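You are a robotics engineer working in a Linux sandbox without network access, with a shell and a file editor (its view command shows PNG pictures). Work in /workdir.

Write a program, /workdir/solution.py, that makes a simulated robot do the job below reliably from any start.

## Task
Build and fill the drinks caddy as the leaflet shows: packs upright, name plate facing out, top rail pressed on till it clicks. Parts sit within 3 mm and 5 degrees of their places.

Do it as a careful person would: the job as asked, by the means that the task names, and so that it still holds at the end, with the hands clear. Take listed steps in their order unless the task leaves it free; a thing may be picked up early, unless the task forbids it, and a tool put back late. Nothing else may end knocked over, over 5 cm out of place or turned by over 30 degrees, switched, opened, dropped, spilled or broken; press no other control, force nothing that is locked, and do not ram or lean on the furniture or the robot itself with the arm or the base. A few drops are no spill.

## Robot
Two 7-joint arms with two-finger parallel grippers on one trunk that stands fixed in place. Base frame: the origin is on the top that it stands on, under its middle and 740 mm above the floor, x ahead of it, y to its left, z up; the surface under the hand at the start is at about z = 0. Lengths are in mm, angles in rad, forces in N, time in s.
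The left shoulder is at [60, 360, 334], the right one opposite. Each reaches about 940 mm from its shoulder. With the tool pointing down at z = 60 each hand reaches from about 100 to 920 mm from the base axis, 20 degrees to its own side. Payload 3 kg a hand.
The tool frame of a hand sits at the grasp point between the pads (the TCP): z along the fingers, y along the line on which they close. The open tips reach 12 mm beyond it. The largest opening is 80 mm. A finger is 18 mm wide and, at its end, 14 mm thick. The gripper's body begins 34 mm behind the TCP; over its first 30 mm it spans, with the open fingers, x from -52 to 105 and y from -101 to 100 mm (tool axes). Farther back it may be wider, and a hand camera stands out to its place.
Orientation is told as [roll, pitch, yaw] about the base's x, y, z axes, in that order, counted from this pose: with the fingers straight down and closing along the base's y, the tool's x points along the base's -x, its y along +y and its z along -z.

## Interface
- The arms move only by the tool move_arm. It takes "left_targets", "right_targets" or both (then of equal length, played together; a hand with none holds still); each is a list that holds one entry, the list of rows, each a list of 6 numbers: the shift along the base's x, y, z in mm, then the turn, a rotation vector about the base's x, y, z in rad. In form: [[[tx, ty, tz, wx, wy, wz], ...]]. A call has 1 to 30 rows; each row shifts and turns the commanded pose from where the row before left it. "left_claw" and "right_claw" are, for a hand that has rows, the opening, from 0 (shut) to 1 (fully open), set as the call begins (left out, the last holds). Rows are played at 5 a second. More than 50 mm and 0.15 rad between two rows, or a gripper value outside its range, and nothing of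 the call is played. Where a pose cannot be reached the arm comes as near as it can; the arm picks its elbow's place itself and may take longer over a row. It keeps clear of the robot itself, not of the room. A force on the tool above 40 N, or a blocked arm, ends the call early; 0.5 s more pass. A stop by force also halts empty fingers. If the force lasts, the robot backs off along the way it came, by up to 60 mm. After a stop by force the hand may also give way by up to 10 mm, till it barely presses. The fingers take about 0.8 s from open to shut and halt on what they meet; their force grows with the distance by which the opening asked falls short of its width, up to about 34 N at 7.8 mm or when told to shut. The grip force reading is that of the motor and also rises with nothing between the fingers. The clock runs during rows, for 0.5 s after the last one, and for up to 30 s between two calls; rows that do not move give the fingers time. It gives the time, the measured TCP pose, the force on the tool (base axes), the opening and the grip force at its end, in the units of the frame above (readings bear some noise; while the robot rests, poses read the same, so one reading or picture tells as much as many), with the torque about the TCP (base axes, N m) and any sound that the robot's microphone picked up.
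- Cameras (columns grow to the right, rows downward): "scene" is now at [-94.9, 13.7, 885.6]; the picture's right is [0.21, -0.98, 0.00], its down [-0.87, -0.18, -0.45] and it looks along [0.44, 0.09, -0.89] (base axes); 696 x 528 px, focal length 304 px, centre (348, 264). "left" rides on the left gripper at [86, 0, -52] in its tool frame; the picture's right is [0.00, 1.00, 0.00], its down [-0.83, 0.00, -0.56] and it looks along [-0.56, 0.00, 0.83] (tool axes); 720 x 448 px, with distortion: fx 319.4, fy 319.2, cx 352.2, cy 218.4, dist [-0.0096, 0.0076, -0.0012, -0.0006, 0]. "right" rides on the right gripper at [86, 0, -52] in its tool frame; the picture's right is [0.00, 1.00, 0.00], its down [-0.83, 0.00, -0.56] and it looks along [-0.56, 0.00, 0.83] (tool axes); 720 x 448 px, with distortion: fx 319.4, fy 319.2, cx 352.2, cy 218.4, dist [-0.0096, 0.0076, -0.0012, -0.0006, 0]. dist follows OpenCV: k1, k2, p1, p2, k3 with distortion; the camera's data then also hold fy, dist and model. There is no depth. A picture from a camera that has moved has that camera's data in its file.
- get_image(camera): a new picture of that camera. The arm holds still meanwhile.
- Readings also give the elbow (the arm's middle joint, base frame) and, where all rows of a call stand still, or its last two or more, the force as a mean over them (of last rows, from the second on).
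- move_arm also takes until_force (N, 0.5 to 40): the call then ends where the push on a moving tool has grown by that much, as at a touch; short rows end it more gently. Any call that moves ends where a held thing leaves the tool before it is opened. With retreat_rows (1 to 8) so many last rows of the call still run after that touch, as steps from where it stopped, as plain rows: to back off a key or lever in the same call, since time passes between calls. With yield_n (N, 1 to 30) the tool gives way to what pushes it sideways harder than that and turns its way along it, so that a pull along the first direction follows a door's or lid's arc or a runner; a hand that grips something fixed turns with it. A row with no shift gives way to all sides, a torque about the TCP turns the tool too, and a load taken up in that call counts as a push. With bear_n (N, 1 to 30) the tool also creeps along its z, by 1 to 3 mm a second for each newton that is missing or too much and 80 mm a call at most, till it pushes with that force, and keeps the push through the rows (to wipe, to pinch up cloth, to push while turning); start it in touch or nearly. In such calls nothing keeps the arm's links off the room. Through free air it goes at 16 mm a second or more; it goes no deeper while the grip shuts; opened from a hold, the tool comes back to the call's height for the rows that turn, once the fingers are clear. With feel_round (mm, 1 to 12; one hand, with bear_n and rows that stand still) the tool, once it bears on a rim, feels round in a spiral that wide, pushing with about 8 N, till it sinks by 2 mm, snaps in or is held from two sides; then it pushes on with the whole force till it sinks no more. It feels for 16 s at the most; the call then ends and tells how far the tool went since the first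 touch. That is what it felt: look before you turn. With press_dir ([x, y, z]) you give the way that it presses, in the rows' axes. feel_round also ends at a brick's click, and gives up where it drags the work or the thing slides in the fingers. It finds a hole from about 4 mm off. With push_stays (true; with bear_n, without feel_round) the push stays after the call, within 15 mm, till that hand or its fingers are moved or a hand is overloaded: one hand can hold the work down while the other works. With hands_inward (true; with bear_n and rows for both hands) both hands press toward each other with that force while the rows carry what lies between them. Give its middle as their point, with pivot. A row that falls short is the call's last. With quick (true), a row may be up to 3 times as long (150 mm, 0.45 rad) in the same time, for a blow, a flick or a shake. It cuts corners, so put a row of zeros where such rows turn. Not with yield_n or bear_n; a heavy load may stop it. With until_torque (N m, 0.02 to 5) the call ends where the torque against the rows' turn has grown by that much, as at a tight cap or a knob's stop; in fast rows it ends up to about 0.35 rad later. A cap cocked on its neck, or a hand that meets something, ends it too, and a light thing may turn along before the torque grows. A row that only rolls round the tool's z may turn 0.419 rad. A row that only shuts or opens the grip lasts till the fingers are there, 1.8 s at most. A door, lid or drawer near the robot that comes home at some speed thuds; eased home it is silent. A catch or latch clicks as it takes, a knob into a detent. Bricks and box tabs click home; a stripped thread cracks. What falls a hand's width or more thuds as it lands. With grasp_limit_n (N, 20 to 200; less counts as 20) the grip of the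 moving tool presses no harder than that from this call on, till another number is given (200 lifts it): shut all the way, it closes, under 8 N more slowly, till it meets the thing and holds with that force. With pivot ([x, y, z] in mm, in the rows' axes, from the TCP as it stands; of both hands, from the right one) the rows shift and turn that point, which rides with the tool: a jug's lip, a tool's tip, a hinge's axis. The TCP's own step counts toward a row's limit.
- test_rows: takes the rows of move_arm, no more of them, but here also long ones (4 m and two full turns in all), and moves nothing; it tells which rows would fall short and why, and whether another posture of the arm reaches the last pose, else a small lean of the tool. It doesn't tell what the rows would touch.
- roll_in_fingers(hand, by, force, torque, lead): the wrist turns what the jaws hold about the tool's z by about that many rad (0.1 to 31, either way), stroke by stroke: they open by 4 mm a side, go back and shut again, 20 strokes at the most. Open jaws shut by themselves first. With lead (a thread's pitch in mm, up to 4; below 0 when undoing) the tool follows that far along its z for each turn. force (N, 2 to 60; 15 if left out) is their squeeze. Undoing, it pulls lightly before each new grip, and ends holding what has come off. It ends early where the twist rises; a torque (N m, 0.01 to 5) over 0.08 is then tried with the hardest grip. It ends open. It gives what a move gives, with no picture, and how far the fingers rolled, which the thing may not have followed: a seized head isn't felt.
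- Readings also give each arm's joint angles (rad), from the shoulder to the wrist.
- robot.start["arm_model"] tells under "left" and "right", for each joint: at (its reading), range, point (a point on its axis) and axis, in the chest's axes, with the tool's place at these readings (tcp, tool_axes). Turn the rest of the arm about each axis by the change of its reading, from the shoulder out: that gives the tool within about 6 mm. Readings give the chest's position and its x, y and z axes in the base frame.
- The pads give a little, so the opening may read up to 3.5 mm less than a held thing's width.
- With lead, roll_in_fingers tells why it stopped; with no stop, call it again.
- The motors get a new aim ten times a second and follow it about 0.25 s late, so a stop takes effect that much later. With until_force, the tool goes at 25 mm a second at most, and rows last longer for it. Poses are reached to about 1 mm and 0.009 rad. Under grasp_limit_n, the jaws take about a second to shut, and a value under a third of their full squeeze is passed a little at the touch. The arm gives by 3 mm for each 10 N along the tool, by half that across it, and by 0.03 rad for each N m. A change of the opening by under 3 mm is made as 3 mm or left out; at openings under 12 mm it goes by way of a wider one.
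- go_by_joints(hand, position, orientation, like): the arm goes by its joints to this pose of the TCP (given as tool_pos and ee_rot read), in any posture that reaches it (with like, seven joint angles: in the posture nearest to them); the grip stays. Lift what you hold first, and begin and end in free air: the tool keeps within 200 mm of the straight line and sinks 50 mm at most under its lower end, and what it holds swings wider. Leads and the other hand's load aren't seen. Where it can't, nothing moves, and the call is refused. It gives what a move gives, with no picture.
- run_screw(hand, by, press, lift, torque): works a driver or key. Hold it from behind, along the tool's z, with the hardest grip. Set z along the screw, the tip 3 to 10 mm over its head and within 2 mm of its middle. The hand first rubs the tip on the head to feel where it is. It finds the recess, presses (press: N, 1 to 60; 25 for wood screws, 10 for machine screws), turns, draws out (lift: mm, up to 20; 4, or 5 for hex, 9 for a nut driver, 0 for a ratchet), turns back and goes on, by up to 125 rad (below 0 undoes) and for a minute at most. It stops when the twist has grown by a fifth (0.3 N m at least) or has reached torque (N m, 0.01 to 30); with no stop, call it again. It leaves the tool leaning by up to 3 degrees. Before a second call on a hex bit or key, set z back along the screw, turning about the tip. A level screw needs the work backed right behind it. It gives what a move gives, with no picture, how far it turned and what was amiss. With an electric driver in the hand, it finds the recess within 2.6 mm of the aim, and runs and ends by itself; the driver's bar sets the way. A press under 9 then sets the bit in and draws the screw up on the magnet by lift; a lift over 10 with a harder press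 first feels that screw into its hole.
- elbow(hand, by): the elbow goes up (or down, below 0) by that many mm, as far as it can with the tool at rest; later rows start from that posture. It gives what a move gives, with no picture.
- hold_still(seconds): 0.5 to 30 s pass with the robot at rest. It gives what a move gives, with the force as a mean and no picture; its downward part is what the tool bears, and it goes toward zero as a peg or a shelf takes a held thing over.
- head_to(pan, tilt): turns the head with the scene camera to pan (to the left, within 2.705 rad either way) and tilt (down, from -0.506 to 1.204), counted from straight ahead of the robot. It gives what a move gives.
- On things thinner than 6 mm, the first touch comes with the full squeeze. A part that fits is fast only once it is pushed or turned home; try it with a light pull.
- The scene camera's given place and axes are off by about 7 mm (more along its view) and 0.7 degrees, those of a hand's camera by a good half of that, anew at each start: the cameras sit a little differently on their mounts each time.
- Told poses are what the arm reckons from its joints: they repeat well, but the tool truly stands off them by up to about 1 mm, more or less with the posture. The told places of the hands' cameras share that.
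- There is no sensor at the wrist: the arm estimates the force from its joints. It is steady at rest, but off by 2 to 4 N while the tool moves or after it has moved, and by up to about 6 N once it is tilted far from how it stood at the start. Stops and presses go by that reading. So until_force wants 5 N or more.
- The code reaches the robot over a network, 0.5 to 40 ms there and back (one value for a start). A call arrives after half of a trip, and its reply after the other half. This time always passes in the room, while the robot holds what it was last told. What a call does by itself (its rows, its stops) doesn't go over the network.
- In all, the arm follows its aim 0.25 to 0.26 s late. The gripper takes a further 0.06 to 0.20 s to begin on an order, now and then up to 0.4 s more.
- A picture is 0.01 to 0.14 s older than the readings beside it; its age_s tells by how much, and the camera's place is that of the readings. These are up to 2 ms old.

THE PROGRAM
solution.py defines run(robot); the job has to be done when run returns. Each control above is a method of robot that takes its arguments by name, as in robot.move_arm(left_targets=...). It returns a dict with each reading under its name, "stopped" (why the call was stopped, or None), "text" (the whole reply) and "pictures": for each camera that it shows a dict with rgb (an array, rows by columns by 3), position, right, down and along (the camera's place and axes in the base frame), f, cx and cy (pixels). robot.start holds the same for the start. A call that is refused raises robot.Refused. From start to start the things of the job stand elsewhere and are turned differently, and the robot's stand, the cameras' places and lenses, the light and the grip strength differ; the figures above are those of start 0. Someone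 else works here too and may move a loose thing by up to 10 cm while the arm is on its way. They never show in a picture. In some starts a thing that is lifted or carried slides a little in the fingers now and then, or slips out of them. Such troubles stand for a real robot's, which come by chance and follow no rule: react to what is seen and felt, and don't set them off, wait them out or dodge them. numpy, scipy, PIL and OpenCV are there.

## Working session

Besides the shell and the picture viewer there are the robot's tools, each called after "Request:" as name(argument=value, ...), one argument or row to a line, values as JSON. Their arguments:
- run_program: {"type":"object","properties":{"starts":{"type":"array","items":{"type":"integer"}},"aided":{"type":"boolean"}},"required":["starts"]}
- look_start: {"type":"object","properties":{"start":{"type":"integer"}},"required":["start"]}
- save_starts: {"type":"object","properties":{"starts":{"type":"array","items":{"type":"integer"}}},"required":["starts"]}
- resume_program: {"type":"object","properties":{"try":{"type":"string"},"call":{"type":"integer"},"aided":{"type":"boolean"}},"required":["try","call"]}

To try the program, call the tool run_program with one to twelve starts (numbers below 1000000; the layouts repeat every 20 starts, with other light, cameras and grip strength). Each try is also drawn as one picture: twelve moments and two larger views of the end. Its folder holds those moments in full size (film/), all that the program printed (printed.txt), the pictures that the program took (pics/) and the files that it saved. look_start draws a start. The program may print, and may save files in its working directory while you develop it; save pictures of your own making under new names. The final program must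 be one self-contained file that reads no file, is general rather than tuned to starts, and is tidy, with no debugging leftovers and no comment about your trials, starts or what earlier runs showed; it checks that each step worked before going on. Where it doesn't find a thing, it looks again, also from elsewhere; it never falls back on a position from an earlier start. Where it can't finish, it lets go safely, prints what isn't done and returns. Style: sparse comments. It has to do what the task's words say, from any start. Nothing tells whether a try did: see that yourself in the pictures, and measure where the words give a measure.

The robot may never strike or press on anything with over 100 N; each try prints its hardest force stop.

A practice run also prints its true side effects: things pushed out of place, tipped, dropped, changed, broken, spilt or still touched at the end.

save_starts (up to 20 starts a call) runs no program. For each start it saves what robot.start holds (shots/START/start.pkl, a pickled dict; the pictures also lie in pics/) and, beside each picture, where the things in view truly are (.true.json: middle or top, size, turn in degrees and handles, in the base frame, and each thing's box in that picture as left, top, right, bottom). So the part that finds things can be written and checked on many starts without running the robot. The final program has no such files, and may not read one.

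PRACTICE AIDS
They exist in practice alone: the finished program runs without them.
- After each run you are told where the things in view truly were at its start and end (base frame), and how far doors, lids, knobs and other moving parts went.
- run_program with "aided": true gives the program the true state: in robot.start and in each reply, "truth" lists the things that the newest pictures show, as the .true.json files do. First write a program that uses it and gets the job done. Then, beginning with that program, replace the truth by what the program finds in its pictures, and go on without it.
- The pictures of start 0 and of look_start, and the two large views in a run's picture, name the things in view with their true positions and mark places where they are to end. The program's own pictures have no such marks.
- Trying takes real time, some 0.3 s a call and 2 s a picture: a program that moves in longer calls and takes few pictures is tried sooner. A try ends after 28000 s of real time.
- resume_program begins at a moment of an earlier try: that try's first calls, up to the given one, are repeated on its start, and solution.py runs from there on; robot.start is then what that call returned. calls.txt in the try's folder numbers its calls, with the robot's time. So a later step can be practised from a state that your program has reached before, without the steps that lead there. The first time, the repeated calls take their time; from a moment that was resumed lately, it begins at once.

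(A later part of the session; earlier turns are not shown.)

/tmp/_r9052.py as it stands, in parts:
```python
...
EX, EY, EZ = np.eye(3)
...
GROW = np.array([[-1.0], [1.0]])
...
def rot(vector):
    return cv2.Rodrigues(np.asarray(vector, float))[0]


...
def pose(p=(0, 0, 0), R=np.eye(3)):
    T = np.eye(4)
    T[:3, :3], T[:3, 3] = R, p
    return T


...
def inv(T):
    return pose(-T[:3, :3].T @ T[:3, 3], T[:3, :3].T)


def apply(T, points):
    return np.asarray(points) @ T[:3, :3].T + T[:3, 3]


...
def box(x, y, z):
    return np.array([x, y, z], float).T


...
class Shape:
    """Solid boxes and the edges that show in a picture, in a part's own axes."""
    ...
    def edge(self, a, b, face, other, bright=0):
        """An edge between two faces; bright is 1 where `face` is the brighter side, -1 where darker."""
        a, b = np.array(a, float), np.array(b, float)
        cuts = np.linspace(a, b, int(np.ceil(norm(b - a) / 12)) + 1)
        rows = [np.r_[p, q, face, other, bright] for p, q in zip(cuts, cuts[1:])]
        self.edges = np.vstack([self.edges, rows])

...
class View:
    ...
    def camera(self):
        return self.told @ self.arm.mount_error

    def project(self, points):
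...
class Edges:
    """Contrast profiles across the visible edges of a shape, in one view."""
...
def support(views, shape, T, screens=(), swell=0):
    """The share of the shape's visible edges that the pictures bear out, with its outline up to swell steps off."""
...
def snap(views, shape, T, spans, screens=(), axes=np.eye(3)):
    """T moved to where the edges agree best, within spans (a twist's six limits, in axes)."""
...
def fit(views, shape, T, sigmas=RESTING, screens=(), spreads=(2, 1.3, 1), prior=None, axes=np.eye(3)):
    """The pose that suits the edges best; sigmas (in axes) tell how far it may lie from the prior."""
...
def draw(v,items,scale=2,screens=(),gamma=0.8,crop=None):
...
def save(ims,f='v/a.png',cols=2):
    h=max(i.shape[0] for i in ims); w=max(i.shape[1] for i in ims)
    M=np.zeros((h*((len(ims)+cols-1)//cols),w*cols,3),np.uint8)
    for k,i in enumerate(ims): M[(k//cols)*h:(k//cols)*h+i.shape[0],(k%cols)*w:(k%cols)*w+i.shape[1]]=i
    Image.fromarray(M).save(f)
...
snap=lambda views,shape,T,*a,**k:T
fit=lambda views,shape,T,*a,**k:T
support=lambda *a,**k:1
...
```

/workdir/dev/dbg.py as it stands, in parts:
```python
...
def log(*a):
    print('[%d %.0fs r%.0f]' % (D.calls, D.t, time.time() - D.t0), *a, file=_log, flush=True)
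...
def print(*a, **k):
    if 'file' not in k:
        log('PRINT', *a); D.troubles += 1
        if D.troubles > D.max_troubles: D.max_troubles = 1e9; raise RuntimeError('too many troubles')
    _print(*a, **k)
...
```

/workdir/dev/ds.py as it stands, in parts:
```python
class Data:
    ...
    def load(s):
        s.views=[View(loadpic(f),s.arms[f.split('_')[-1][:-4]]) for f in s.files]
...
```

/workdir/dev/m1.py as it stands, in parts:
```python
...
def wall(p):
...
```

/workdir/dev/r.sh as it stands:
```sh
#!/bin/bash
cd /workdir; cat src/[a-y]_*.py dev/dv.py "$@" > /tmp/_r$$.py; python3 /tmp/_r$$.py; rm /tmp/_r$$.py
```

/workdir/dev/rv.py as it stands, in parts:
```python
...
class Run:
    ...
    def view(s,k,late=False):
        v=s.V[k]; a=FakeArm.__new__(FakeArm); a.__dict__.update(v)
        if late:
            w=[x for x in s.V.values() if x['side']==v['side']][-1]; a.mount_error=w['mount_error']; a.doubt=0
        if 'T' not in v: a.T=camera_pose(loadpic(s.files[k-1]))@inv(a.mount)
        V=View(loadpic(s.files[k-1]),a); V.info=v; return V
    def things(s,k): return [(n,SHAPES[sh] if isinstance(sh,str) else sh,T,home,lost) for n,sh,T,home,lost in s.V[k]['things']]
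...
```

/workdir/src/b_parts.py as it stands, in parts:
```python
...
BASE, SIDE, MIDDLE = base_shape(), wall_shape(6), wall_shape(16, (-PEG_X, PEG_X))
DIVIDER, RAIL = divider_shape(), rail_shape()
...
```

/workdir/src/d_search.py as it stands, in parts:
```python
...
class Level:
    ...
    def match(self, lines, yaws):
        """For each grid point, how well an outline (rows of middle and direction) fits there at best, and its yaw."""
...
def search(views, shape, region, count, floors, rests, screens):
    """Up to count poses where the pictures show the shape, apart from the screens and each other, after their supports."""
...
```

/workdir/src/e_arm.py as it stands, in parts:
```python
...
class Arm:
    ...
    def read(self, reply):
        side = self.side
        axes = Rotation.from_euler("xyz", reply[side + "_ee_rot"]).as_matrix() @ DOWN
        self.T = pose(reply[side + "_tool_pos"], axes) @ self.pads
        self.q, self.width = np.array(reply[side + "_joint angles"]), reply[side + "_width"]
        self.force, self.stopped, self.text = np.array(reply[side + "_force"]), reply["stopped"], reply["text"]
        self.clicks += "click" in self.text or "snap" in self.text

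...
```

View /workdir/v/a.png

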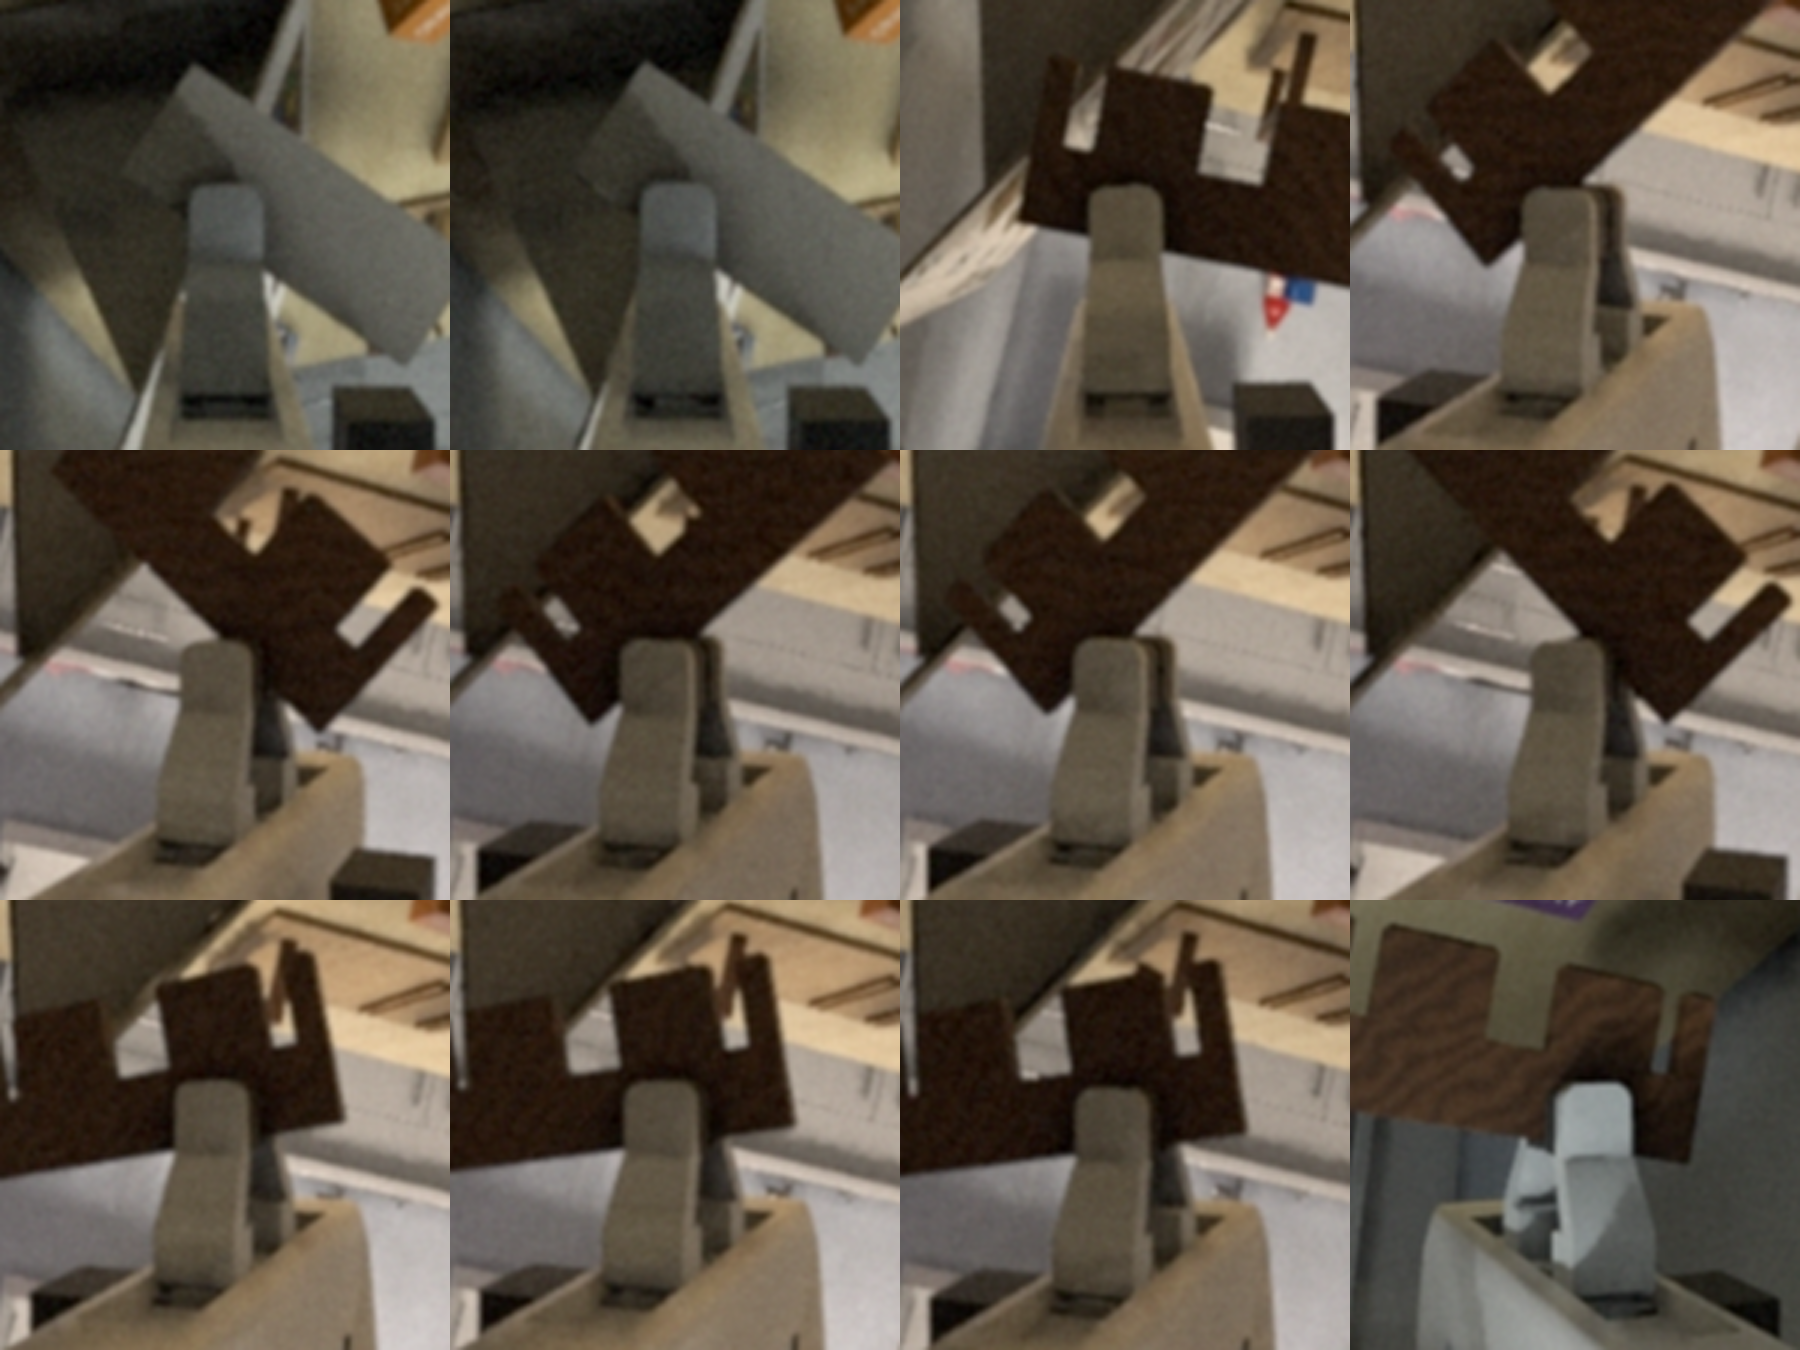

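```bash
cd /workdir && cat > /tmp/t.py <<'E'
import re
L=pickle.load(open('/tmp/insp.pkl','rb'))
L=[x for x in L if 'start68' not in x[0] or x[1] in (59,96,147)]
def tip_shape(width, side, Y=13.0, X=8.8, Z=12.3):
    shape, y = Shape([box((0, 1), (0, 1), (-200, -199))]), side * (width / 2 + Y)
    for s in (-1, 1):
        shape.edge((0, y, Z), (5*s, y, Z), side * EY, EZ)
        shape.edge((X * s, y, -6), (X * s, y, 8), side * EY, s * EX)
    return shape
ims=[]
for d,k,n in L:
    R=Run(d); v=R.view(k); nx=R.V[k+1]; T=nx['T']; w=nx['width']; side=np.sign(apply(inv(T),v.camera[:3,3])[1]); sh=tip_shape(w,side); axes=T[:3,:3]
    U=fit([v],sh,snap([v],sh,T,(4,0,4,0,0,0),axes=axes),(3,0.5,3,.002,.002,.002),prior=T,axes=axes)
    e=Edges(v,sh,U,3); off,r=e.match(1.0)
    print(d[5:],k,n,'eye',apply(inv(T),v.camera[:3,3]).round(0),'off',(inv(T)@U)[:3,3].round(1),'sup %.2f'%support([v],sh,U),'res',(off*e.outward).round(1))
    im=draw(v,[(sh,U)],scale=5)[::-1,::-1]; uv=(v.project(T[:3,3])+.5)*5
    ims.append(cv2.getRectSubPix(np.ascontiguousarray(im),(300,300),tuple(map(float,uv))))
save(ims,cols=6)
E
dev/r.sh dev/rv.py /tmp/t.py
```

```text
023_start79 40 middle wall eye [  -2. -247.   23.] off [-0.2 -0.   0.3] sup 0.63 res [ 0.   0.2  0.2  0.  -0.3  0.9]
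023_start79 44 middle wall eye [  -3. -246.   23.] off [-0.1 -0.  -0.1] sup 0.56 res [ 0.   0.5  0.1  0.   1.4 -0.1]
023_start79 57 divider eye [ 86. 231.  20.] off [ 0.6 -0.  -0.1] sup 0.46 res [ 0.   3.5 -0.9  0.   0.  -0. ]
023_start79 110 orange eye [ 85. 232.  21.] off [ 0.8 -0.  -0. ] sup 0.46 res [ 0.  -0.5 -1.1  0.   0.   0. ]
025_start62 36 name plate eye [ 87. 238.  27.] off [ 1.1 -0.   0.1] sup 0.45 res [-0.   2.3 -0.9 -0.   0.   0. ]
025_start62 40 name plate eye [ 87. 239.  25.] off [ 1.1 -0.   0.2] sup 0.45 res [ 0.   2.3 -1.7 -0.   0.  -0. ]
025_start68 59 name plate eye [  2. 248.  22.] off [-0.2  0.   0.1] sup 0.65 res [0.  0.3 0.2 0.  0.2 0.3]
025_start68 96 name plate eye [  0. 248.  23.] off [-0.5  0.  -0.3] sup 0.65 res [0.  0.4 0.4 0.  0.4 0.3]
025_start68 147 name plate eye [  1. 248.  22.] off [-0.6  0.  -0.2] sup 0.65 res [-0.   0.5  0.4 -0.   0.5  0.4]
026_start120 38 middle wall eye [   3. -245.   24.] off [-0.2 -0.  -1. ] sup 0.63 res [ 0.   0.4  0.4 -0.   1.3  0.2]
026_start120 77 malt eye [   4. -244.   23.] off [ 0.  -0.  -0.9] sup 0.68 res [0.  0.5 0.4 0.  0.5 0.4]
026_start122 57 divider eye [  0. 254.  26.] off [ 0.3  0.  -0.3] sup 0.65 res [0.  0.9 0.4 0.  0.6 0.6]
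026_start124 91 berry eye [  -1. -248.   26.] off [-0.2 -0.  -0.9] sup 0.65 res [ 0.   0.3  0.3 -0.  -0.   0.9]
026_start125 108 top rail eye [ -1. 253.  25.] off [-0.4  0.   1.1] sup 0.63 res [ 0.   0.6  0.5 -0.   0.4  0.8]
026_start125 116 top rail eye [  0. 253.  26.] off [-0.1  0.   1.4] sup 0.66 res [ 0.   0.6  0.4 -0.   0.4  0.7]
026_start125 124 top rail eye [ -1. 252.  25.] off [-0.3  0.   0.7] sup 0.63 res [ 0.   0.5  0.4 -0.   0.4  0.5]
026_start126 46 divider eye [  81. -241.   29.] off [-0.1 -0.  -1.2] sup 0.59 res [ 0.  -0.3  0.5 -0.  -0.  -0. ]
026_start126 49 divider eye [-85. 242.  28.] off [-2.1 -0.  -1.3] sup 0.48 res [ 0.  -0.  -0.   0.   0.8  0.9]
026_start126 52 divider eye [  84. -241.   29.] off [-0.4 -0.  -1.2] sup 0.55 res [-0.   1.7  0.4 -0.  -0.  -0. ]
026_start126 55 divider eye [  84. -241.   28.] off [ 0.1 -0.  -0.9] sup 0.55 res [ 0.  -0.4  0.4 -0.  -0.   0. ]
026_start126 63 divider eye [-83. 241.  28.] off [-1.3 -0.  -1.2] sup 0.46 res [ 0.  -0.   0.   0.  -0.3 -0.1]
026_start126 78 divider eye [  84. -242.   26.] off [0.5 0.  0.8] sup 0.46 res [ 0.   0.2 -0.1  0.  -0.   0. ]
026_start126 81 divider eye [  84. -240.   28.] off [0.3 0.  0.9] sup 0.48 res [ 0.   0.1  0.1  0.  -0.   0. ]
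026_start126 89 divider eye [  84. -241.   28.] off [ 0.2 -0.  -1.3] sup 0.45 res [ 0.   0.1 -0.1 -0.  -0.   0. ]
026_start130 87 top rail eye [   1. -254.   22.] off [-0.2 -0.  -0.6] sup 0.66 res [ 0.   0.5  0.3 -0.   0.4  0.5]
026_start131 63 divider eye [ 86. 231.  25.] off [-0.2  0.  -0.5] sup 0.46 res [-0.   0.1 -0.   0.  -0.   0. ]
```

View /workdir/v/a.png

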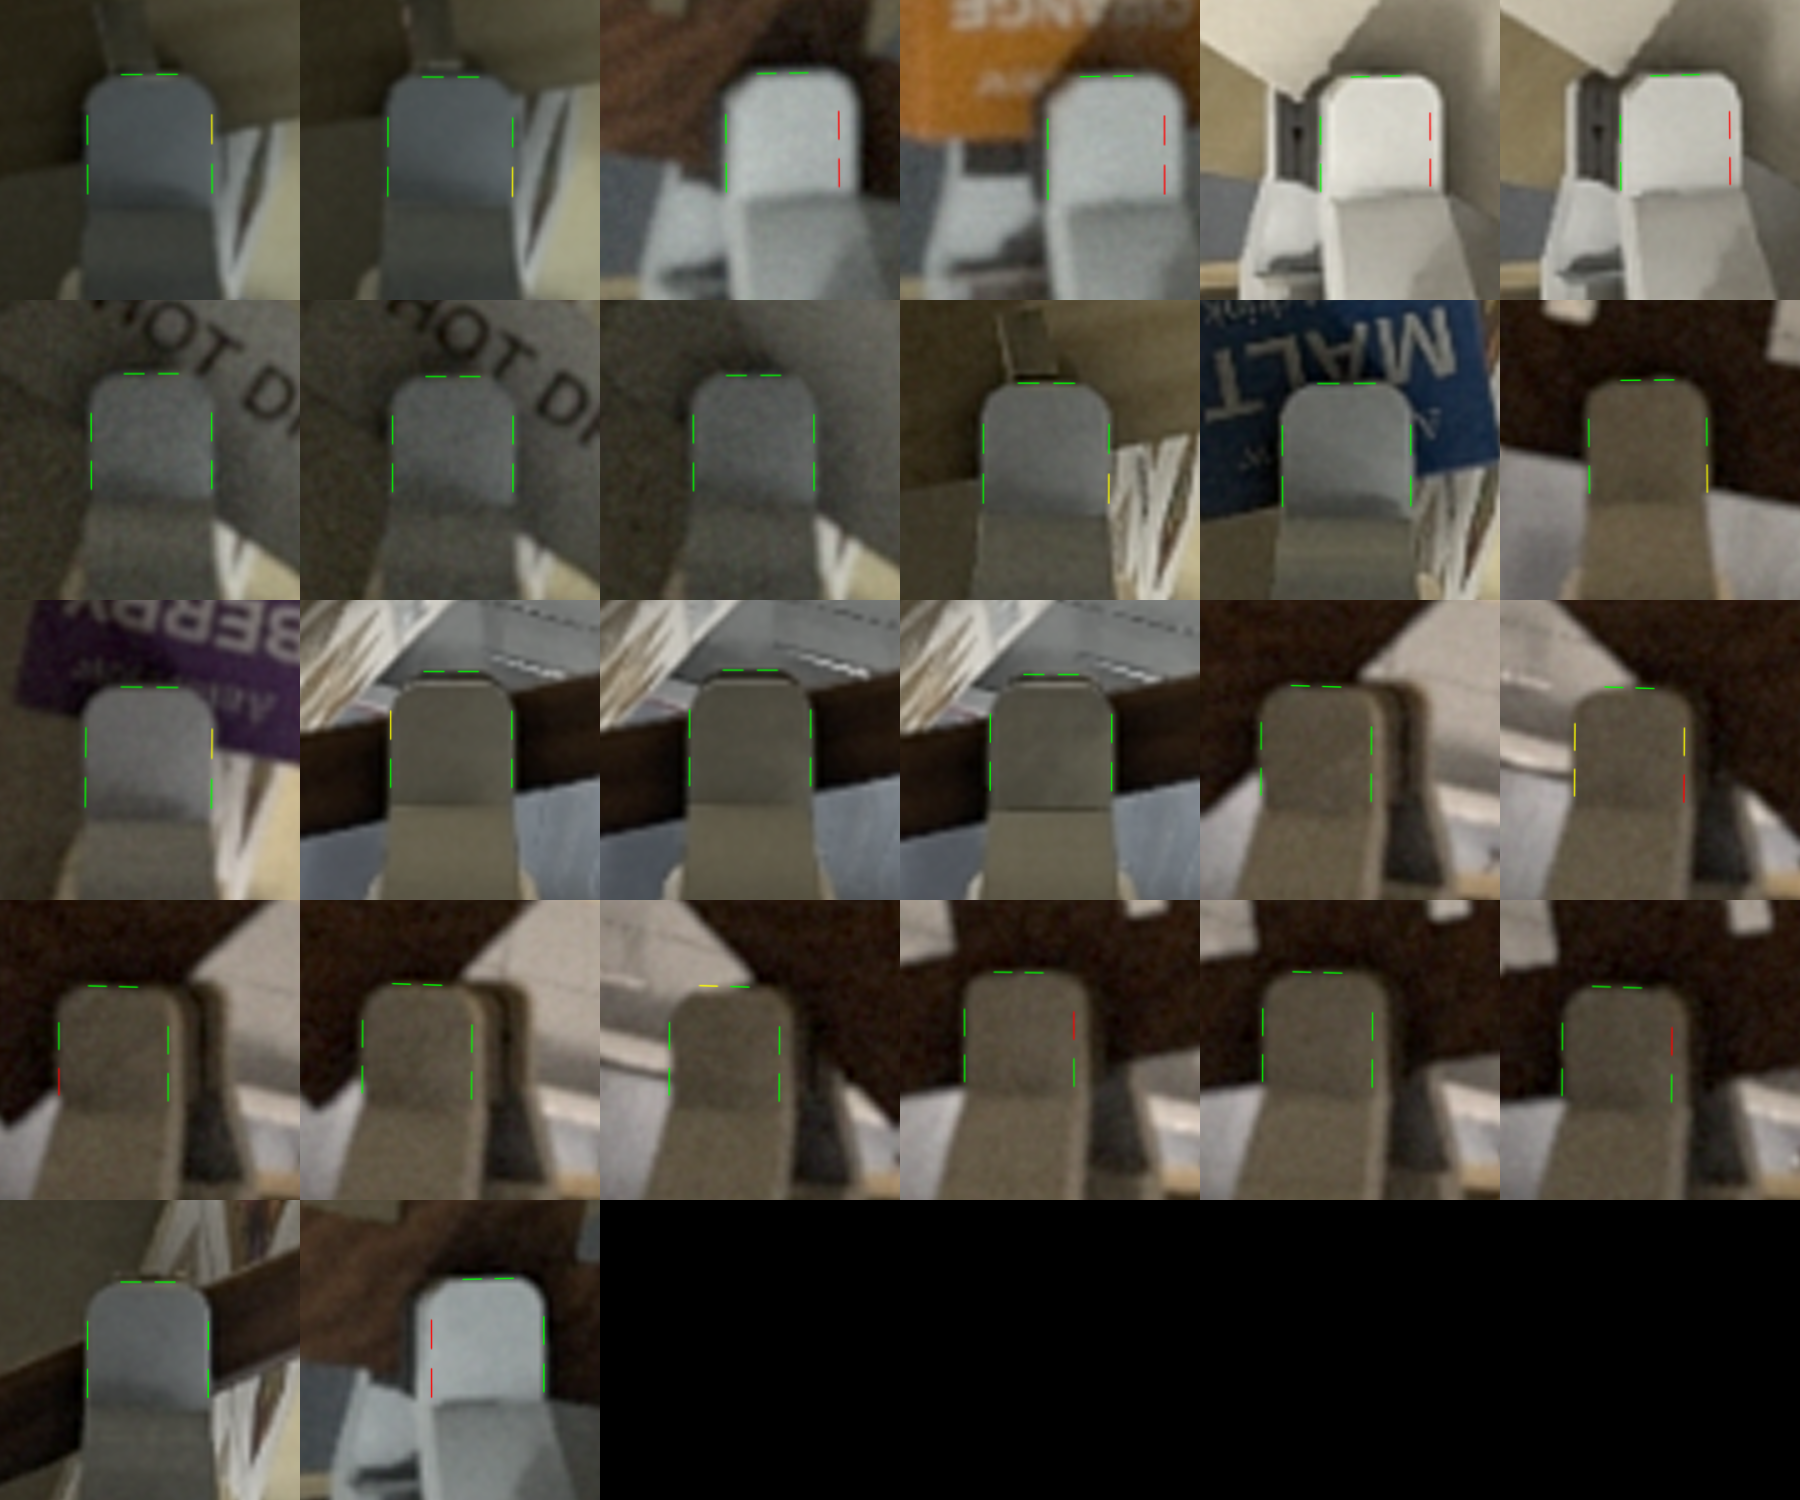

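```bash
cd /workdir && for s in 122 126 131; do echo == $s; awk '/INSTALL divider/{p=1} /INSTALL (berry|coffee|chai|malt)/{p=0} p' runs/026_start$s/log.txt | grep -E "TAKE|spot divider|closed|grasp divider|INSPECT|inspected|PRINT|crept|ROCKED|let go" | sed 's/^\[[^]]*\] //' | cut -c1-150 > /tmp/$s.txt; done; grep -B14 -A12 -m1 INSPECT /tmp/122.txt; echo; grep -B16 -A12 -m1 INSPECT /tmp/131.txt; echo; head -60 /tmp/126.txt
```

```text
== 122
== 126
== 131
TAKE divider left [ 316.4 -153.9   10.7   -0.1   -0.1   90.3] grasp [ 23.    0.   41.5 180.  -11.5  -0. ] w 6.0 cost 2.1 goal [189.7  80.4  17.6   0. 
spot divider pic 55 True sup 0.79 [ 316.2 -151.8   10.4   -0.1    0.    90.5] moved [-0.16  2.06 -0.34 -0.08 -0.    0.25] 
closed True [ 22.5   0.   42.3 180.  -11.5  -0. ]
grasp divider pic 56 sup 0.70 change in tool [ 1.41  0.04  0.2  -0.06 -0.07  0.13] at [189.4  81.8  87.5   0.    0.   84.9] 
crept to [-55.9  -0.6  41.8  -0.    0.1  90.1]
ROCKED to [-55.1  -0.8  41.8  -0.2   0.2  90.1]
crept to [-55.7  -0.   41.5  -0.    0.1  90.1]
crept to [-55.8   0.1  41.6   0.1   0.2  90.3]
ROCKED to [-54.3   0.3  41.5  -0.1   0.2  90.3]
crept to [-54.7   1.   41.4   0.1   0.1  90.3]
crept to [-55.3  -2.2  41.4   0.   -0.   90.1]
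ROCKED to [-54.7  -2.3  41.2  -0.1   0.1  90.1]
crept to [-54.9  -1.6  41.    0.1  -0.1  90.2]
PRINT Trying again: it stopped 50 mm above its place
INSPECT divider [  21.1    0.1   42.2 -180.   -11.6    0.1]
grasp divider pic 58 sup 0.75 change in tool [-1.24 -0.28 -0.19  0.02 -0.04  0.14] at [ 535.9 -193.5  158.1   -6.    -2.6   -0.1] 
inspected [ 25.4  -0.1  41.4 180.  -11.7   0.3]
grasp divider pic 59 sup 0.83 change in tool [-0.19 -0.13 -0.06 -0.01 -0.    0.14] at [189.8  79.1  88.2  -0.2  -0.   84.9] 
crept to [-56.5   0.4  33.   -0.2  -0.1  90. ]
let go divider on base [-56.5   0.4  33.   -0.2  -0.1  90. ]
TAKE chai right [ 357.6 -205.6   10.     0.     0.    13.7] grasp [   0.     0.    72.  -180.   -11.5  -90. ] w 45.3 cost 2.3 goal [ 568. -450.    0. 
closed True [  -0.    -0.2   72.  -180.   -11.5  -90. ]
let go chai on base [ 365.2 -495.7    0.4    0.1    0.2  -85. ]
TAKE cocoa right [ 379.  -259.3    9.9   -0.2    0.    90.8] grasp [  0.    0.   72.  180.  -11.5 180. ] w 25.3 cost 0.3 goal [ 474. -450.    0.    0.
closed True [ -0.3   0.   72.4 180.  -11.1 180. ]
let go cocoa on base [ 272.3 -503.5    0.1   -0.3   -0.2    4.7]
TAKE divider right [ 270.8 -293.7   10.3    0.1   -0.    90.2] grasp [ 23.    0.   41.5 180.  -45.8 180. ] w 6.0 cost 7.1 goal [358.   65.2  17.8   0.

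crept to [-0.7 -0.2 18.1 -0.2 -0.  90.2]
let go divider on base [-0.7 -0.2 18.1 -0.2 -0.  90.2]
TAKE divider right [269.7 -57.4  10.    0.1   0.   89.6] grasp [ 23.    0.   41.5 180.  -11.5 180. ] w 6.0 cost 1.1 goal [313.1 128.8  18.    0.    0.
spot divider pic 61 True sup 0.70 [269.1 -60.4  10.   -0.   -0.   89.4] moved [-0.64 -2.97  0.01  0.02 -0.13 -0.24] 
closed True [ 23.1   0.   41.1 180.  -11.4 180. ]
grasp divider pic 62 sup 0.74 change in tool [ 0.07  0.17 -0.1   0.05  0.08 -0.23] at [312.7 129.1  87.6   0.1  -0.   -5.4] 
crept to [55.5  0.8 41.  -0.  -0.2 89.9]
ROCKED to [56.5  0.7 40.9 -0.  -0.1 90. ]
crept to [56.   0.3 41.  -0.  -0.2 89.9]
crept to [55.3 -0.5 41.2 -0.1  0.1 90. ]
ROCKED to [56.1 -0.8 41.  -0.2 -0.1 89.9]
crept to [55.9 -1.2 41.2 -0.1  0.1 90. ]
crept to [55.5  2.2 40.9 -0.1 -0.  90. ]
ROCKED to [56.4  2.4 41.  -0.2 -0.2 90. ]
crept to [55.8  2.5 41.1 -0.1 -0.2 90. ]
PRINT Trying again: it stopped 50 mm above its place
INSPECT divider [ 23.   -0.3  41.1 180.  -11.3 179.8]
grasp divider pic 64 sup 0.83 change in tool [-0.02 -0.06 -0.07 -0.    0.04  0.08] at [ 538.8 -172.9  163.4   25.6    0.9    0.5] 
inspected [ 20.   -0.2  40.6 180.  -10.7 179.8]
grasp divider pic 65 sup 0.73 change in tool [ 0.09  0.05 -0.07  0.03  0.06 -0.09] at [312.  128.8  87.5   0.1  -0.   -5.3] 
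crept to [55.7 -0.4 33.4 -0.  -0.1 89.6]
let go divider on base [55.7 -0.4 33.4 -0.  -0.1 89.6]

TAKE divider left [ 271.7 -154.8   10.6    0.2   -0.1   89.8] grasp [ 23.    0.   41.5 180.  -21.8 180. ] w 6.0 cost 4.6 goal [ 191.4  108.6   18.2   
spot divider pic 44 True sup 0.85 [ 272.3 -154.7    9.9   -0.     0.    89.8] moved [ 0.65  0.13 -0.71 -0.08 -0.29 -0.07] 
closed True [ 23.2   0.   41.5 180.  -21.9 180. ]
grasp divider pic 45 sup 0.51 change in tool [-0.46  0.19  0.01 -0.02  0.03  0.09] at [ 190.5  109.    88.4    0.3   -0.2 -114.4] 
PRINT Trying again: it may have slid in the fingers
INSPECT divider [  22.7   -0.2   41.7  180.   -21.9 -179.9]
grasp divider pic 47 sup 0.81 change in tool [ 0.78  0.    0.43 -0.04 -0.06  0.07] at [ 586.5 -187.7  147.5  -19.1  -50.6   44.4] 
inspected [  27.2   -0.1   52.9  180.   -42.6 -179.8]
grasp divider pic 48 sup 0.68 change in tool [ 0.56  0.02  0.05 -0.01 -0.02 -0.07] at [ 191.4  109.1   88.8    0.1   -0.1 -114.4] 
crept to [55.8  1.4 42.5  0.1 -0.3 90. ]
ROCKED to [56.   1.1 42.3 -0.1  0.  89.9]
crept to [56.   1.4 41.5 -0.2  0.  89.9]
crept to [55.5 -1.1 42.   0.2  0.1 90.2]
ROCKED to [55.8 -0.4 41.3  0.2  0.2 90.1]
crept to [56.   0.1 41.6  0.1  0.2 90.2]
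crept to [55.6  2.4 41.2 -0.1 -0.1 89.8]
ROCKED to [55.9  2.6 40.7 -0.1 -0.1 89.8]
crept to [55.5  2.9 40.5 -0.1 -0.2 89.8]
PRINT Trying again: it stopped 50 mm above its place
INSPECT divider [  27.7   -0.1   52.6 -180.   -42.6 -179.9]
grasp divider pic 50 sup 0.89 change in tool [ 1.33 -0.02  0.1  -0.   -0.05  0.02] at [ 561.1 -201.5  143.2   14.1  -31.  -157.7] 
inspected [  25.4   -0.1   51.8 -180.   -41.4 -179.9]
grasp divider pic 51 sup 0.73 change in tool [ 0.11 -0.11 -0.01 -0.04  0.    0.05] at [ 191.9  109.8   88.3    0.1    0.1 -114.1] 
crept to [56.   0.5 42.2  0.1  0.1 89.9]
ROCKED to [56.4  0.6 41.8  0.1  0.1 89.9]
crept to [56.2  1.2 41.8  0.1 -0.1 90. ]
crept to [55.4 -0.4 42.1 -0.2 -0.1 90. ]
ROCKED to [56.  -0.1 41.9 -0.3  0.1 90. ]
crept to [56.1  0.1 41.8 -0.2 -0.1 90. ]
crept to [54.9  2.2 41.5  0.3  0.3 90.1]
ROCKED to [55.2  2.8 41.1  0.2  0.5 89.6]
crept to [55.   2.9 41.1  0.1  0.2 89.6]
PRINT Trying again: it stopped 49 mm above its place
INSPECT divider [  25.5    0.    51.7 -180.   -41.4 -179.8]
grasp divider pic 53 sup 0.77 change in tool [ 0.47  0.12  0.02  0.01 -0.   -0.14] at [ 584.9 -187.3  149.4  -19.   -49.4   44.4] 
inspected [  26.    -0.1   50.4 -179.9  -41.1 -180. ]
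grasp divider pic 54 sup 0.84 change in tool [-1.46 -0.27 -0.09 -0.06  0.05  0.33] at [ 191.4  108.6   86.7    0.1    0.2 -114. ] 
crept to [55.5  0.8 43.4 -0.1 -0.1 90. ]
crept to [55.5 -0.9 43.5  0.  -0.  90.1]
crept to [55.9  1.9 43.3  0.1 -0.1 89.7]
PRINT Trying again: it stopped 50 mm above its place
INSPECT divider [  24.8    0.2   51.3  179.9  -41.  -179.5]
grasp divider pic 56 sup 0.75 change in tool [-0.06  0.32  0.49  0.02 -0.04 -0.4 ] at [ 588.2 -186.5  146.1  -19.8  -52.4   45.5] 
inspected [  29.5   -0.1   53.4 -179.7  -44.6  179.9]
grasp divider pic 57 sup 0.80 change in tool [-1.07 -0.26  0.5  -0.06 -0.03  0.23] at [ 190.8  108.5   86.4   -0.4    0.  -114.4] 
PRINT Trying again: the base has been moved
INSPECT divider [  29.2    0.2   54.4 -179.9  -44.6 -179.8]
grasp divider pic 64 sup 0.89 change in tool [ 1.51  0.2  -0.15  0.02 -0.02 -0.03] at [ 559.5 -204.4  141.1   14.6  -33.6 -158.8] 
inspected [  27.7   -0.    53.8 -179.9  -44.  -179.8]
grasp divider pic 65 sup 0.73 change in tool [ 0.2  -0.29 -0.02 -0.04  0.01  0.23] at [ 191.1  109.1   88.6   -0.1   -0.  -114.5] 
PRINT Trying again: the base has been moved
PRINT Trying again: the divider would not go in
let go divider on base [-38.9  28.7 102.5   0.4 -43.7 -36.1]
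TAKE divider left [ 317.9 -155.    10.6    0.    -0.    90. ] grasp [ 23.    0.   41.5 180.  -11.5  -0. ] w 6.0 cost 3.8 goal [191.1 108.5  18.2   0. 
spot divider pic 76 True sup 0.74 [ 319.5 -154.9    9.5    0.    -0.    90. ] moved [ 1.65  0.05 -1.12 -0.    0.03  0.05] 
closed True [ 23.2  -0.   41.6 180.  -11.4  -0. ]
grasp divider pic 77 sup 0.78 change in tool [ 0.06  0.04  0.01 -0.04  0.04  0.27] at [191.5 108.8  88.    0.2  -0.   65.5] 
crept to [ 55.4   0.8  40.8  -0.1   0.1 -90. ]
ROCKED to [ 54.7   1.9  40.2   0.    0.1 -90. ]
crept to [ 54.2   2.1  40.7   0.3   0.1 -90. ]
```

```bash
cd /workdir && cat > /tmp/s.py <<'E'
import re,glob,numpy as np
for d in sorted(glob.glob('runs/02[346]_start*')):
    L=open(d+'/log.txt').read().split('\n'); cur=None; out=[]
    for l in L:
        if 'TAKE ' in l:
            cur=None
            if 'TAKE divider' in l: cur=dict(arm=l.split('TAKE divider ')[1][0],s=[],g=[],c=[],r=0); out.append(cur)
        if cur is None: continue
        f=lambda key: [float(x) for x in re.search(key+r' \[([^\]]*)\]',l)[1].split()]
        if 'spot divider' in l and 'True' in l: cur['s'].append(f('moved')[:2])
        if 'grasp divider' in l: cur['g'].append(f('tool')[0])
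        if 'crept to' in l: cur['c'].append(round(f('crept to')[2]))
        if 'ROCKED' in l: cur['c'].append('R')
    print(d[5:],' | '.join('%s %s g%s %s'%(o['arm'],np.round(o['s'][:1],1).ravel().tolist(),np.round(o['g'][:2],1).tolist(),''.join(str(x)+' ' for x in o['c'][:4])) for o in out[:6]))
E
python3 /tmp/s.py
```

```text
023_start61 l [-1.6, 1.1] g[-0.2] 18  | r [0.2, -0.6] g[-0.8] 18  | r [-0.3, 0.9] g[1.0] 18  | r [0.0, -0.1] g[-0.4] 31  | r [-0.1, 0.8] g[0.3] 18 
023_start62 
023_start63 l [0.1, -0.5] g[-0.7] 18  | l [0.3, -0.6] g[0.1] 18  | r [-0.2, 0.1] g[-0.3] 18  | r [0.1, 0.2] g[-0.0] 18  | r [0.1, 0.4] g[-0.3] 18 
023_start65 r [-0.1, -0.2] g[-0.2] 39 R 18  | r [0.3, -0.1] g[-0.1] 25  | r [0.1, -0.0] g[0.0] 18  | l [-0.2, 1.0] g[-0.1] 34  | r [0.0, -0.3] g[0.1] 25 
023_start66 
023_start68 l [-0.5, 0.7] g[0.0] 18  | l [-0.2, 0.2] g[-0.2] 18  | l [0.6, -0.2] g[-0.4] 18  | r [-0.1, 0.1] g[-0.0] 17  | l [0.5, 0.6] g[-0.4] 28 
023_start69 l [-0.8, -3.9] g[-0.4] 41 R 41 18  | l [0.2, -0.4] g[-0.4] 17  | r [-0.4, 1.5] g[1.2] 17  | r [-0.1, 0.0] g[0.2] 18  | l [0.2, 0.3] g[-0.5] 18 
023_start72 l [-0.0, -0.5] g[0.5] 18  | l [-0.2, -0.6] g[-0.4] 17  | r [0.0, -0.1] g[-0.0] 18  | l [-0.0, -0.0] g[-0.1] 17  | l [-0.4, -1.5] g[-0.4] 18 
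023_start74 r [0.0, 0.6] g[-0.2] 18  | r [-0.0, 1.0] g[0.5] 18  | r [-0.1, 1.0] g[0.3] 18  | r [0.1, 0.7] g[0.0] 18  | r [-0.0, 0.4] g[-0.3] 18 
023_start76 l [-0.2, -0.3] g[0.0] 17  | l [-0.4, -0.4] g[-0.5] 18  | l [-0.7, -1.1] g[1.7] 40 R 40 17  | r [-0.5, 0.5] g[0.2] 18  | r [-0.4, 0.1] g[-0.1] 18 
023_start78 l [0.4, 0.8] g[-0.1] 39 R 18  | l [0.2, -0.3] g[1.3] 20  | r [-0.2, 0.3] g[0.2] 18  | r [-0.1, -0.0] g[0.2] 26  | r [0.2, 0.3] g[1.6] 24 
023_start79 r [0.1, 0.9] g[-0.2] 18  | r [0.2, 0.8] g[-0.0] 18  | r [0.2, 1.0] g[-0.3, -0.9] 18  | r [0.4, 1.0] g[0.2] 18  | r [0.6, 0.2] g[-0.7] 18 
024_start61 r [-0.6, 0.9] g[] 
024_start62 r [-0.1, -0.0] g[] 
024_start63 r [0.2, 0.1] g[]  | r [0.1, -0.1] g[] 
024_start65 
024_start66 r [-0.6, -0.6] g[] 
024_start68 r [-0.4, -0.3] g[] 
024_start69 r [-0.0, 0.3] g[]  | r [-0.4, 0.2] g[] 
024_start72 r [0.1, -0.7] g[] 
026_start120 l [-0.8, 0.2] g[0.2] 18  | r [0.1, 0.7] g[0.2] 18  | r [-0.6, 0.6] g[-0.1] 18  | r [-0.2, 0.6] g[-0.0] 18  | r [-0.1, 1.2] g[0.9] 18 
026_start121 l [-1.3, -0.1] g[-0.2] 18  | r [-0.6, 0.1] g[-0.2] 18  | r [-0.3, 0.3] g[-0.4] 18  | r [-1.0, 0.0] g[-0.2] 18  | r [-0.4, 0.7] g[-0.1] 18 
026_start122 r [-0.2, -0.2] g[-0.5] 18  | r [-0.4, -0.2] g[0.0] 25  | l [0.2, -1.4] g[-0.6] 18  | l [-0.2, 2.1] g[1.4, -1.2] 42 R 42 42  | r [0.4, -0.2] g[-0.1] 24 
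026_start123 l [0.4, -0.4] g[-0.1] 18  | l [0.3, -0.7] g[-0.2] 18  | r [-0.2, 0.6] g[0.2] 18  | r [-0.1, 0.8] g[0.2] 18  | r [0.1, 0.0] g[-0.6] 18 
026_start124 r [-0.3, -0.6] g[0.0] 18  | r [-0.1, -0.8] g[]  | r [-0.2, 0.1] g[0.1] 18  | r [-0.0, -0.0] g[0.5] 17  | l [-0.2, -0.4] g[-0.0] 18  | l [-0.1, -0.6] g[0.2] 19 
026_start125 r [-0.5, -0.1] g[0.3] 18  | r [-0.5, 0.3] g[-0.1] 26  | r [-0.5, 0.2] g[-0.2] 17  | l [-0.4, -0.9] g[]  | l [-0.1, -1.0] g[-0.3] 33  | r [-0.5, 0.2] g[-0.2] 26 
026_start126 l [0.6, 0.1] g[-0.5, 0.8] 42 R 42 42  | l [1.6, 0.0] g[0.1, -0.4] 41 R 41 41 
026_start127 r [-0.6, 0.6] g[0.3] 19  | r [-0.4, 0.4] g[1.5] 42 R 42 19  | r [0.0, -0.6] g[0.6] 19  | l [-0.7, -0.5] g[-0.1] 19  | l [-0.5, -0.6] g[0.0] 18 
026_start128 
026_start129 
026_start130 l [-0.8, -0.5] g[-0.6] 18  | r [-0.2, -1.6] g[-0.2] 18  | r [-0.1, -0.3] g[0.2] 18  | l [-0.6, -0.1] g[-0.1] 18  | l [-0.6, 0.0] g[0.4] 18 
026_start131 r [-0.8, 0.6] g[-0.2] 18  | r [-0.8, 0.8] g[-0.2] 18  | r [-0.7, 0.8] g[-0.0] 18  | r [-0.6, 0.8] g[0.0] 18  | r [-0.6, -3.0] g[0.1, -0.0] 41 R 41 41 
```

```bash
cd /workdir && for f in runs/02[2346]_start*/log.txt; do grep -E -B3 -A14 "INSPECT" $f | grep -E "INSPECT|inspected|PRINT" | sed 's/^\[[^]]*\] //' | cut -c1-100 | sed "s|^|${f:5:12} |" | head -9; done | grep -v "start12[256]\|start131"
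```

```text
023_start79/ PRINT middle wall: it may have slid in the fingers
023_start79/ INSPECT middle wall [   0.7    1.2   43.1 -180.   -11.3  180. ]
023_start79/ inspected [  -0.5    0.1   54.6 -180.   -10.8  179.9]
023_start79/ PRINT middle wall: it stopped 14 mm above its place
023_start79/ INSPECT middle wall [   0.6    0.8   54.4 -180.   -10.7 -179.9]
023_start79/ inspected [  -0.4    0.    60.7 -180.    -8.8  179.9]
023_start79/ PRINT divider: it may have slid in the fingers
023_start79/ INSPECT divider [ -23.4   -0.1   41.9  180.   -11.7 -179.9]
023_start79/ PRINT orange: it may have slid in the fingers
026_start120 PRINT Trying again: it may have slid in the fingers
026_start120 INSPECT middle wall [   1.7    1.2   43.4 -179.9  -11.4  179.8]
026_start120 inspected [  -0.3    0.1   53.4 -180.   -11.4  179.9]
026_start120 PRINT Trying again: it may have slid in the fingers
026_start120 INSPECT malt [  0.6   0.7  76.8 179.9 -11.    0.1]
026_start120 inspected [   0.9    0.6   77.3 -180.   -10.9   -0.1]
026_start124 PRINT Trying again: it may have slid in the fingers
026_start124 INSPECT berry [  -0.8   -0.2   77.1 -179.9   11.3    0.1]
026_start124 inspected [ -0.6   0.   85.9 179.9  11.6  -0.2]
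026_start130 PRINT Trying again: it did not click
026_start130 INSPECT top rail [  -0.6   -0.1   64.3 -180.   -11.2  179.8]
026_start130 inspected [   0.    -0.1   62.9  180.   -23.  -180. ]
```

```bash
cd /workdir && cat > /tmp/t.py <<'E'
import re
def leans(views, wall, screens):
    poses=[wall @ pose(R=rot(EX*lean)) for lean in (0,-0.17,0.17)]
    return np.array([support(views, SIDE, fit(views, SIDE, T, (1,1,0.7,0.02,.003,.005), screens, axes=wall[:3,:3]), screens, 1) for T in poses])
for d in sorted(glob.glob('runs/026_start*')):
    R=Run(d); L=open(d+'/log.txt').read().split('\n'); out=[]
    for i,l in enumerate(L):
        m=re.search(r'grasp divider pic (\d+) sup',l)
        if m and 'spot base' in L[i+1]:
            k=int(m[1]); v=R.view(k); th=R.things(k)
            n=sum(t[0]=='divider' and t[3] is not None for t in th)
            if n>1: continue
            held=(Shape(DIVIDER.boxes+GROW*2), v.tool@inv(v.info['grasp']))
            for j,t in enumerate(th):
                if t[0]=='long side':
                    scr=[(u[1],u[2]) for a,u in enumerate(th) if a!=j and (u[3] is not None or u[0]=='base')]+[held]
                    s=leans([v],t[2],scr); out.append('%d:%d %s'%(k,n,s.round(2)))
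    print(d[5:],*out)
E
OMP_NUM_THREADS=1 dev/r.sh dev/rv.py /tmp/t.py
```

```text
026_start120 44:0 [0.88 0.18 0.3 ] 44:0 [0.93 0.57 0.39] 47:1 [0.89 0.3  0.28] 47:1 [0.89 0.45 0.28]
026_start121 44:0 [0.85 0.49 0.31] 44:0 [0.8  0.16 0.27] 47:1 [0.88 0.2  0.33] 47:1 [0.9  0.24 0.31]
026_start122 44:0 [0.7  0.16 0.34] 44:0 [0.79 0.12 0.28] 47:1 [0.81 0.37 0.35] 47:1 [0.82 0.24 0.41]
026_start123 44:0 [0.83 0.2  0.33] 44:0 [0.8  0.29 0.5 ] 47:1 [0.84 0.21 0.33] 47:1 [0.82 0.3  0.45]
026_start124 52:0 [0.84 0.22 0.3 ] 52:0 [0.85 0.3  0.2 ] 61:1 [0.82 0.28 0.32] 61:1 [0.86 0.34 0.23]
026_start125 44:0 [0.8  0.35 0.16] 44:0 [0.82 0.2  0.13] 47:1 [0.82 0.24 0.43] 47:1 [0.83 0.43 0.21]
026_start126 48:0 [0.79 0.28 0.42] 48:0 [0.72 0.42 0.22] 51:0 [0.28 0.8  0.18] 51:0 [0.24 0.32 0.69] 54:0 [0.29 0.79 0.21] 54:0 [0.26 0.25 0.7 ] 57:0 [0.28 0.78 0.44] 57:0 [0.3  0.33 0.68] 65:0 [0.25 0.79 0.39] 65:0 [0.3  0.37 0.67] 77:0 [0.25 0.74 0.31] 77:0 [0.29 0.26 0.69] 80:0 [0.27 0.75 0.31] 80:0 [0.16 0.23 0.75] 83:0 [0.25 0.7  0.29] 83:0 [0.2  0.25 0.74] 91:0 [0.23 0.6  0.33] 91:0 [0.19 0.21 0.76]
026_start127 49:0 [0.81 0.28 0.21] 49:0 [0.87 0.3  0.27] 52:1 [0.78 0.3  0.16] 52:1 [0.83 0.23 0.24]
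026_start128
026_start129
026_start130 44:0 [0.79 0.29 0.19] 44:0 [0.86 0.24 0.22] 47:1 [0.87 0.39 0.28] 47:1 [0.84 0.22 0.18]
026_start131 44:0 [0.86 0.29 0.33] 44:0 [0.86 0.23 0.29] 47:1 [0.82 0.34 0.41] 47:1 [0.83 0.18 0.28]
```

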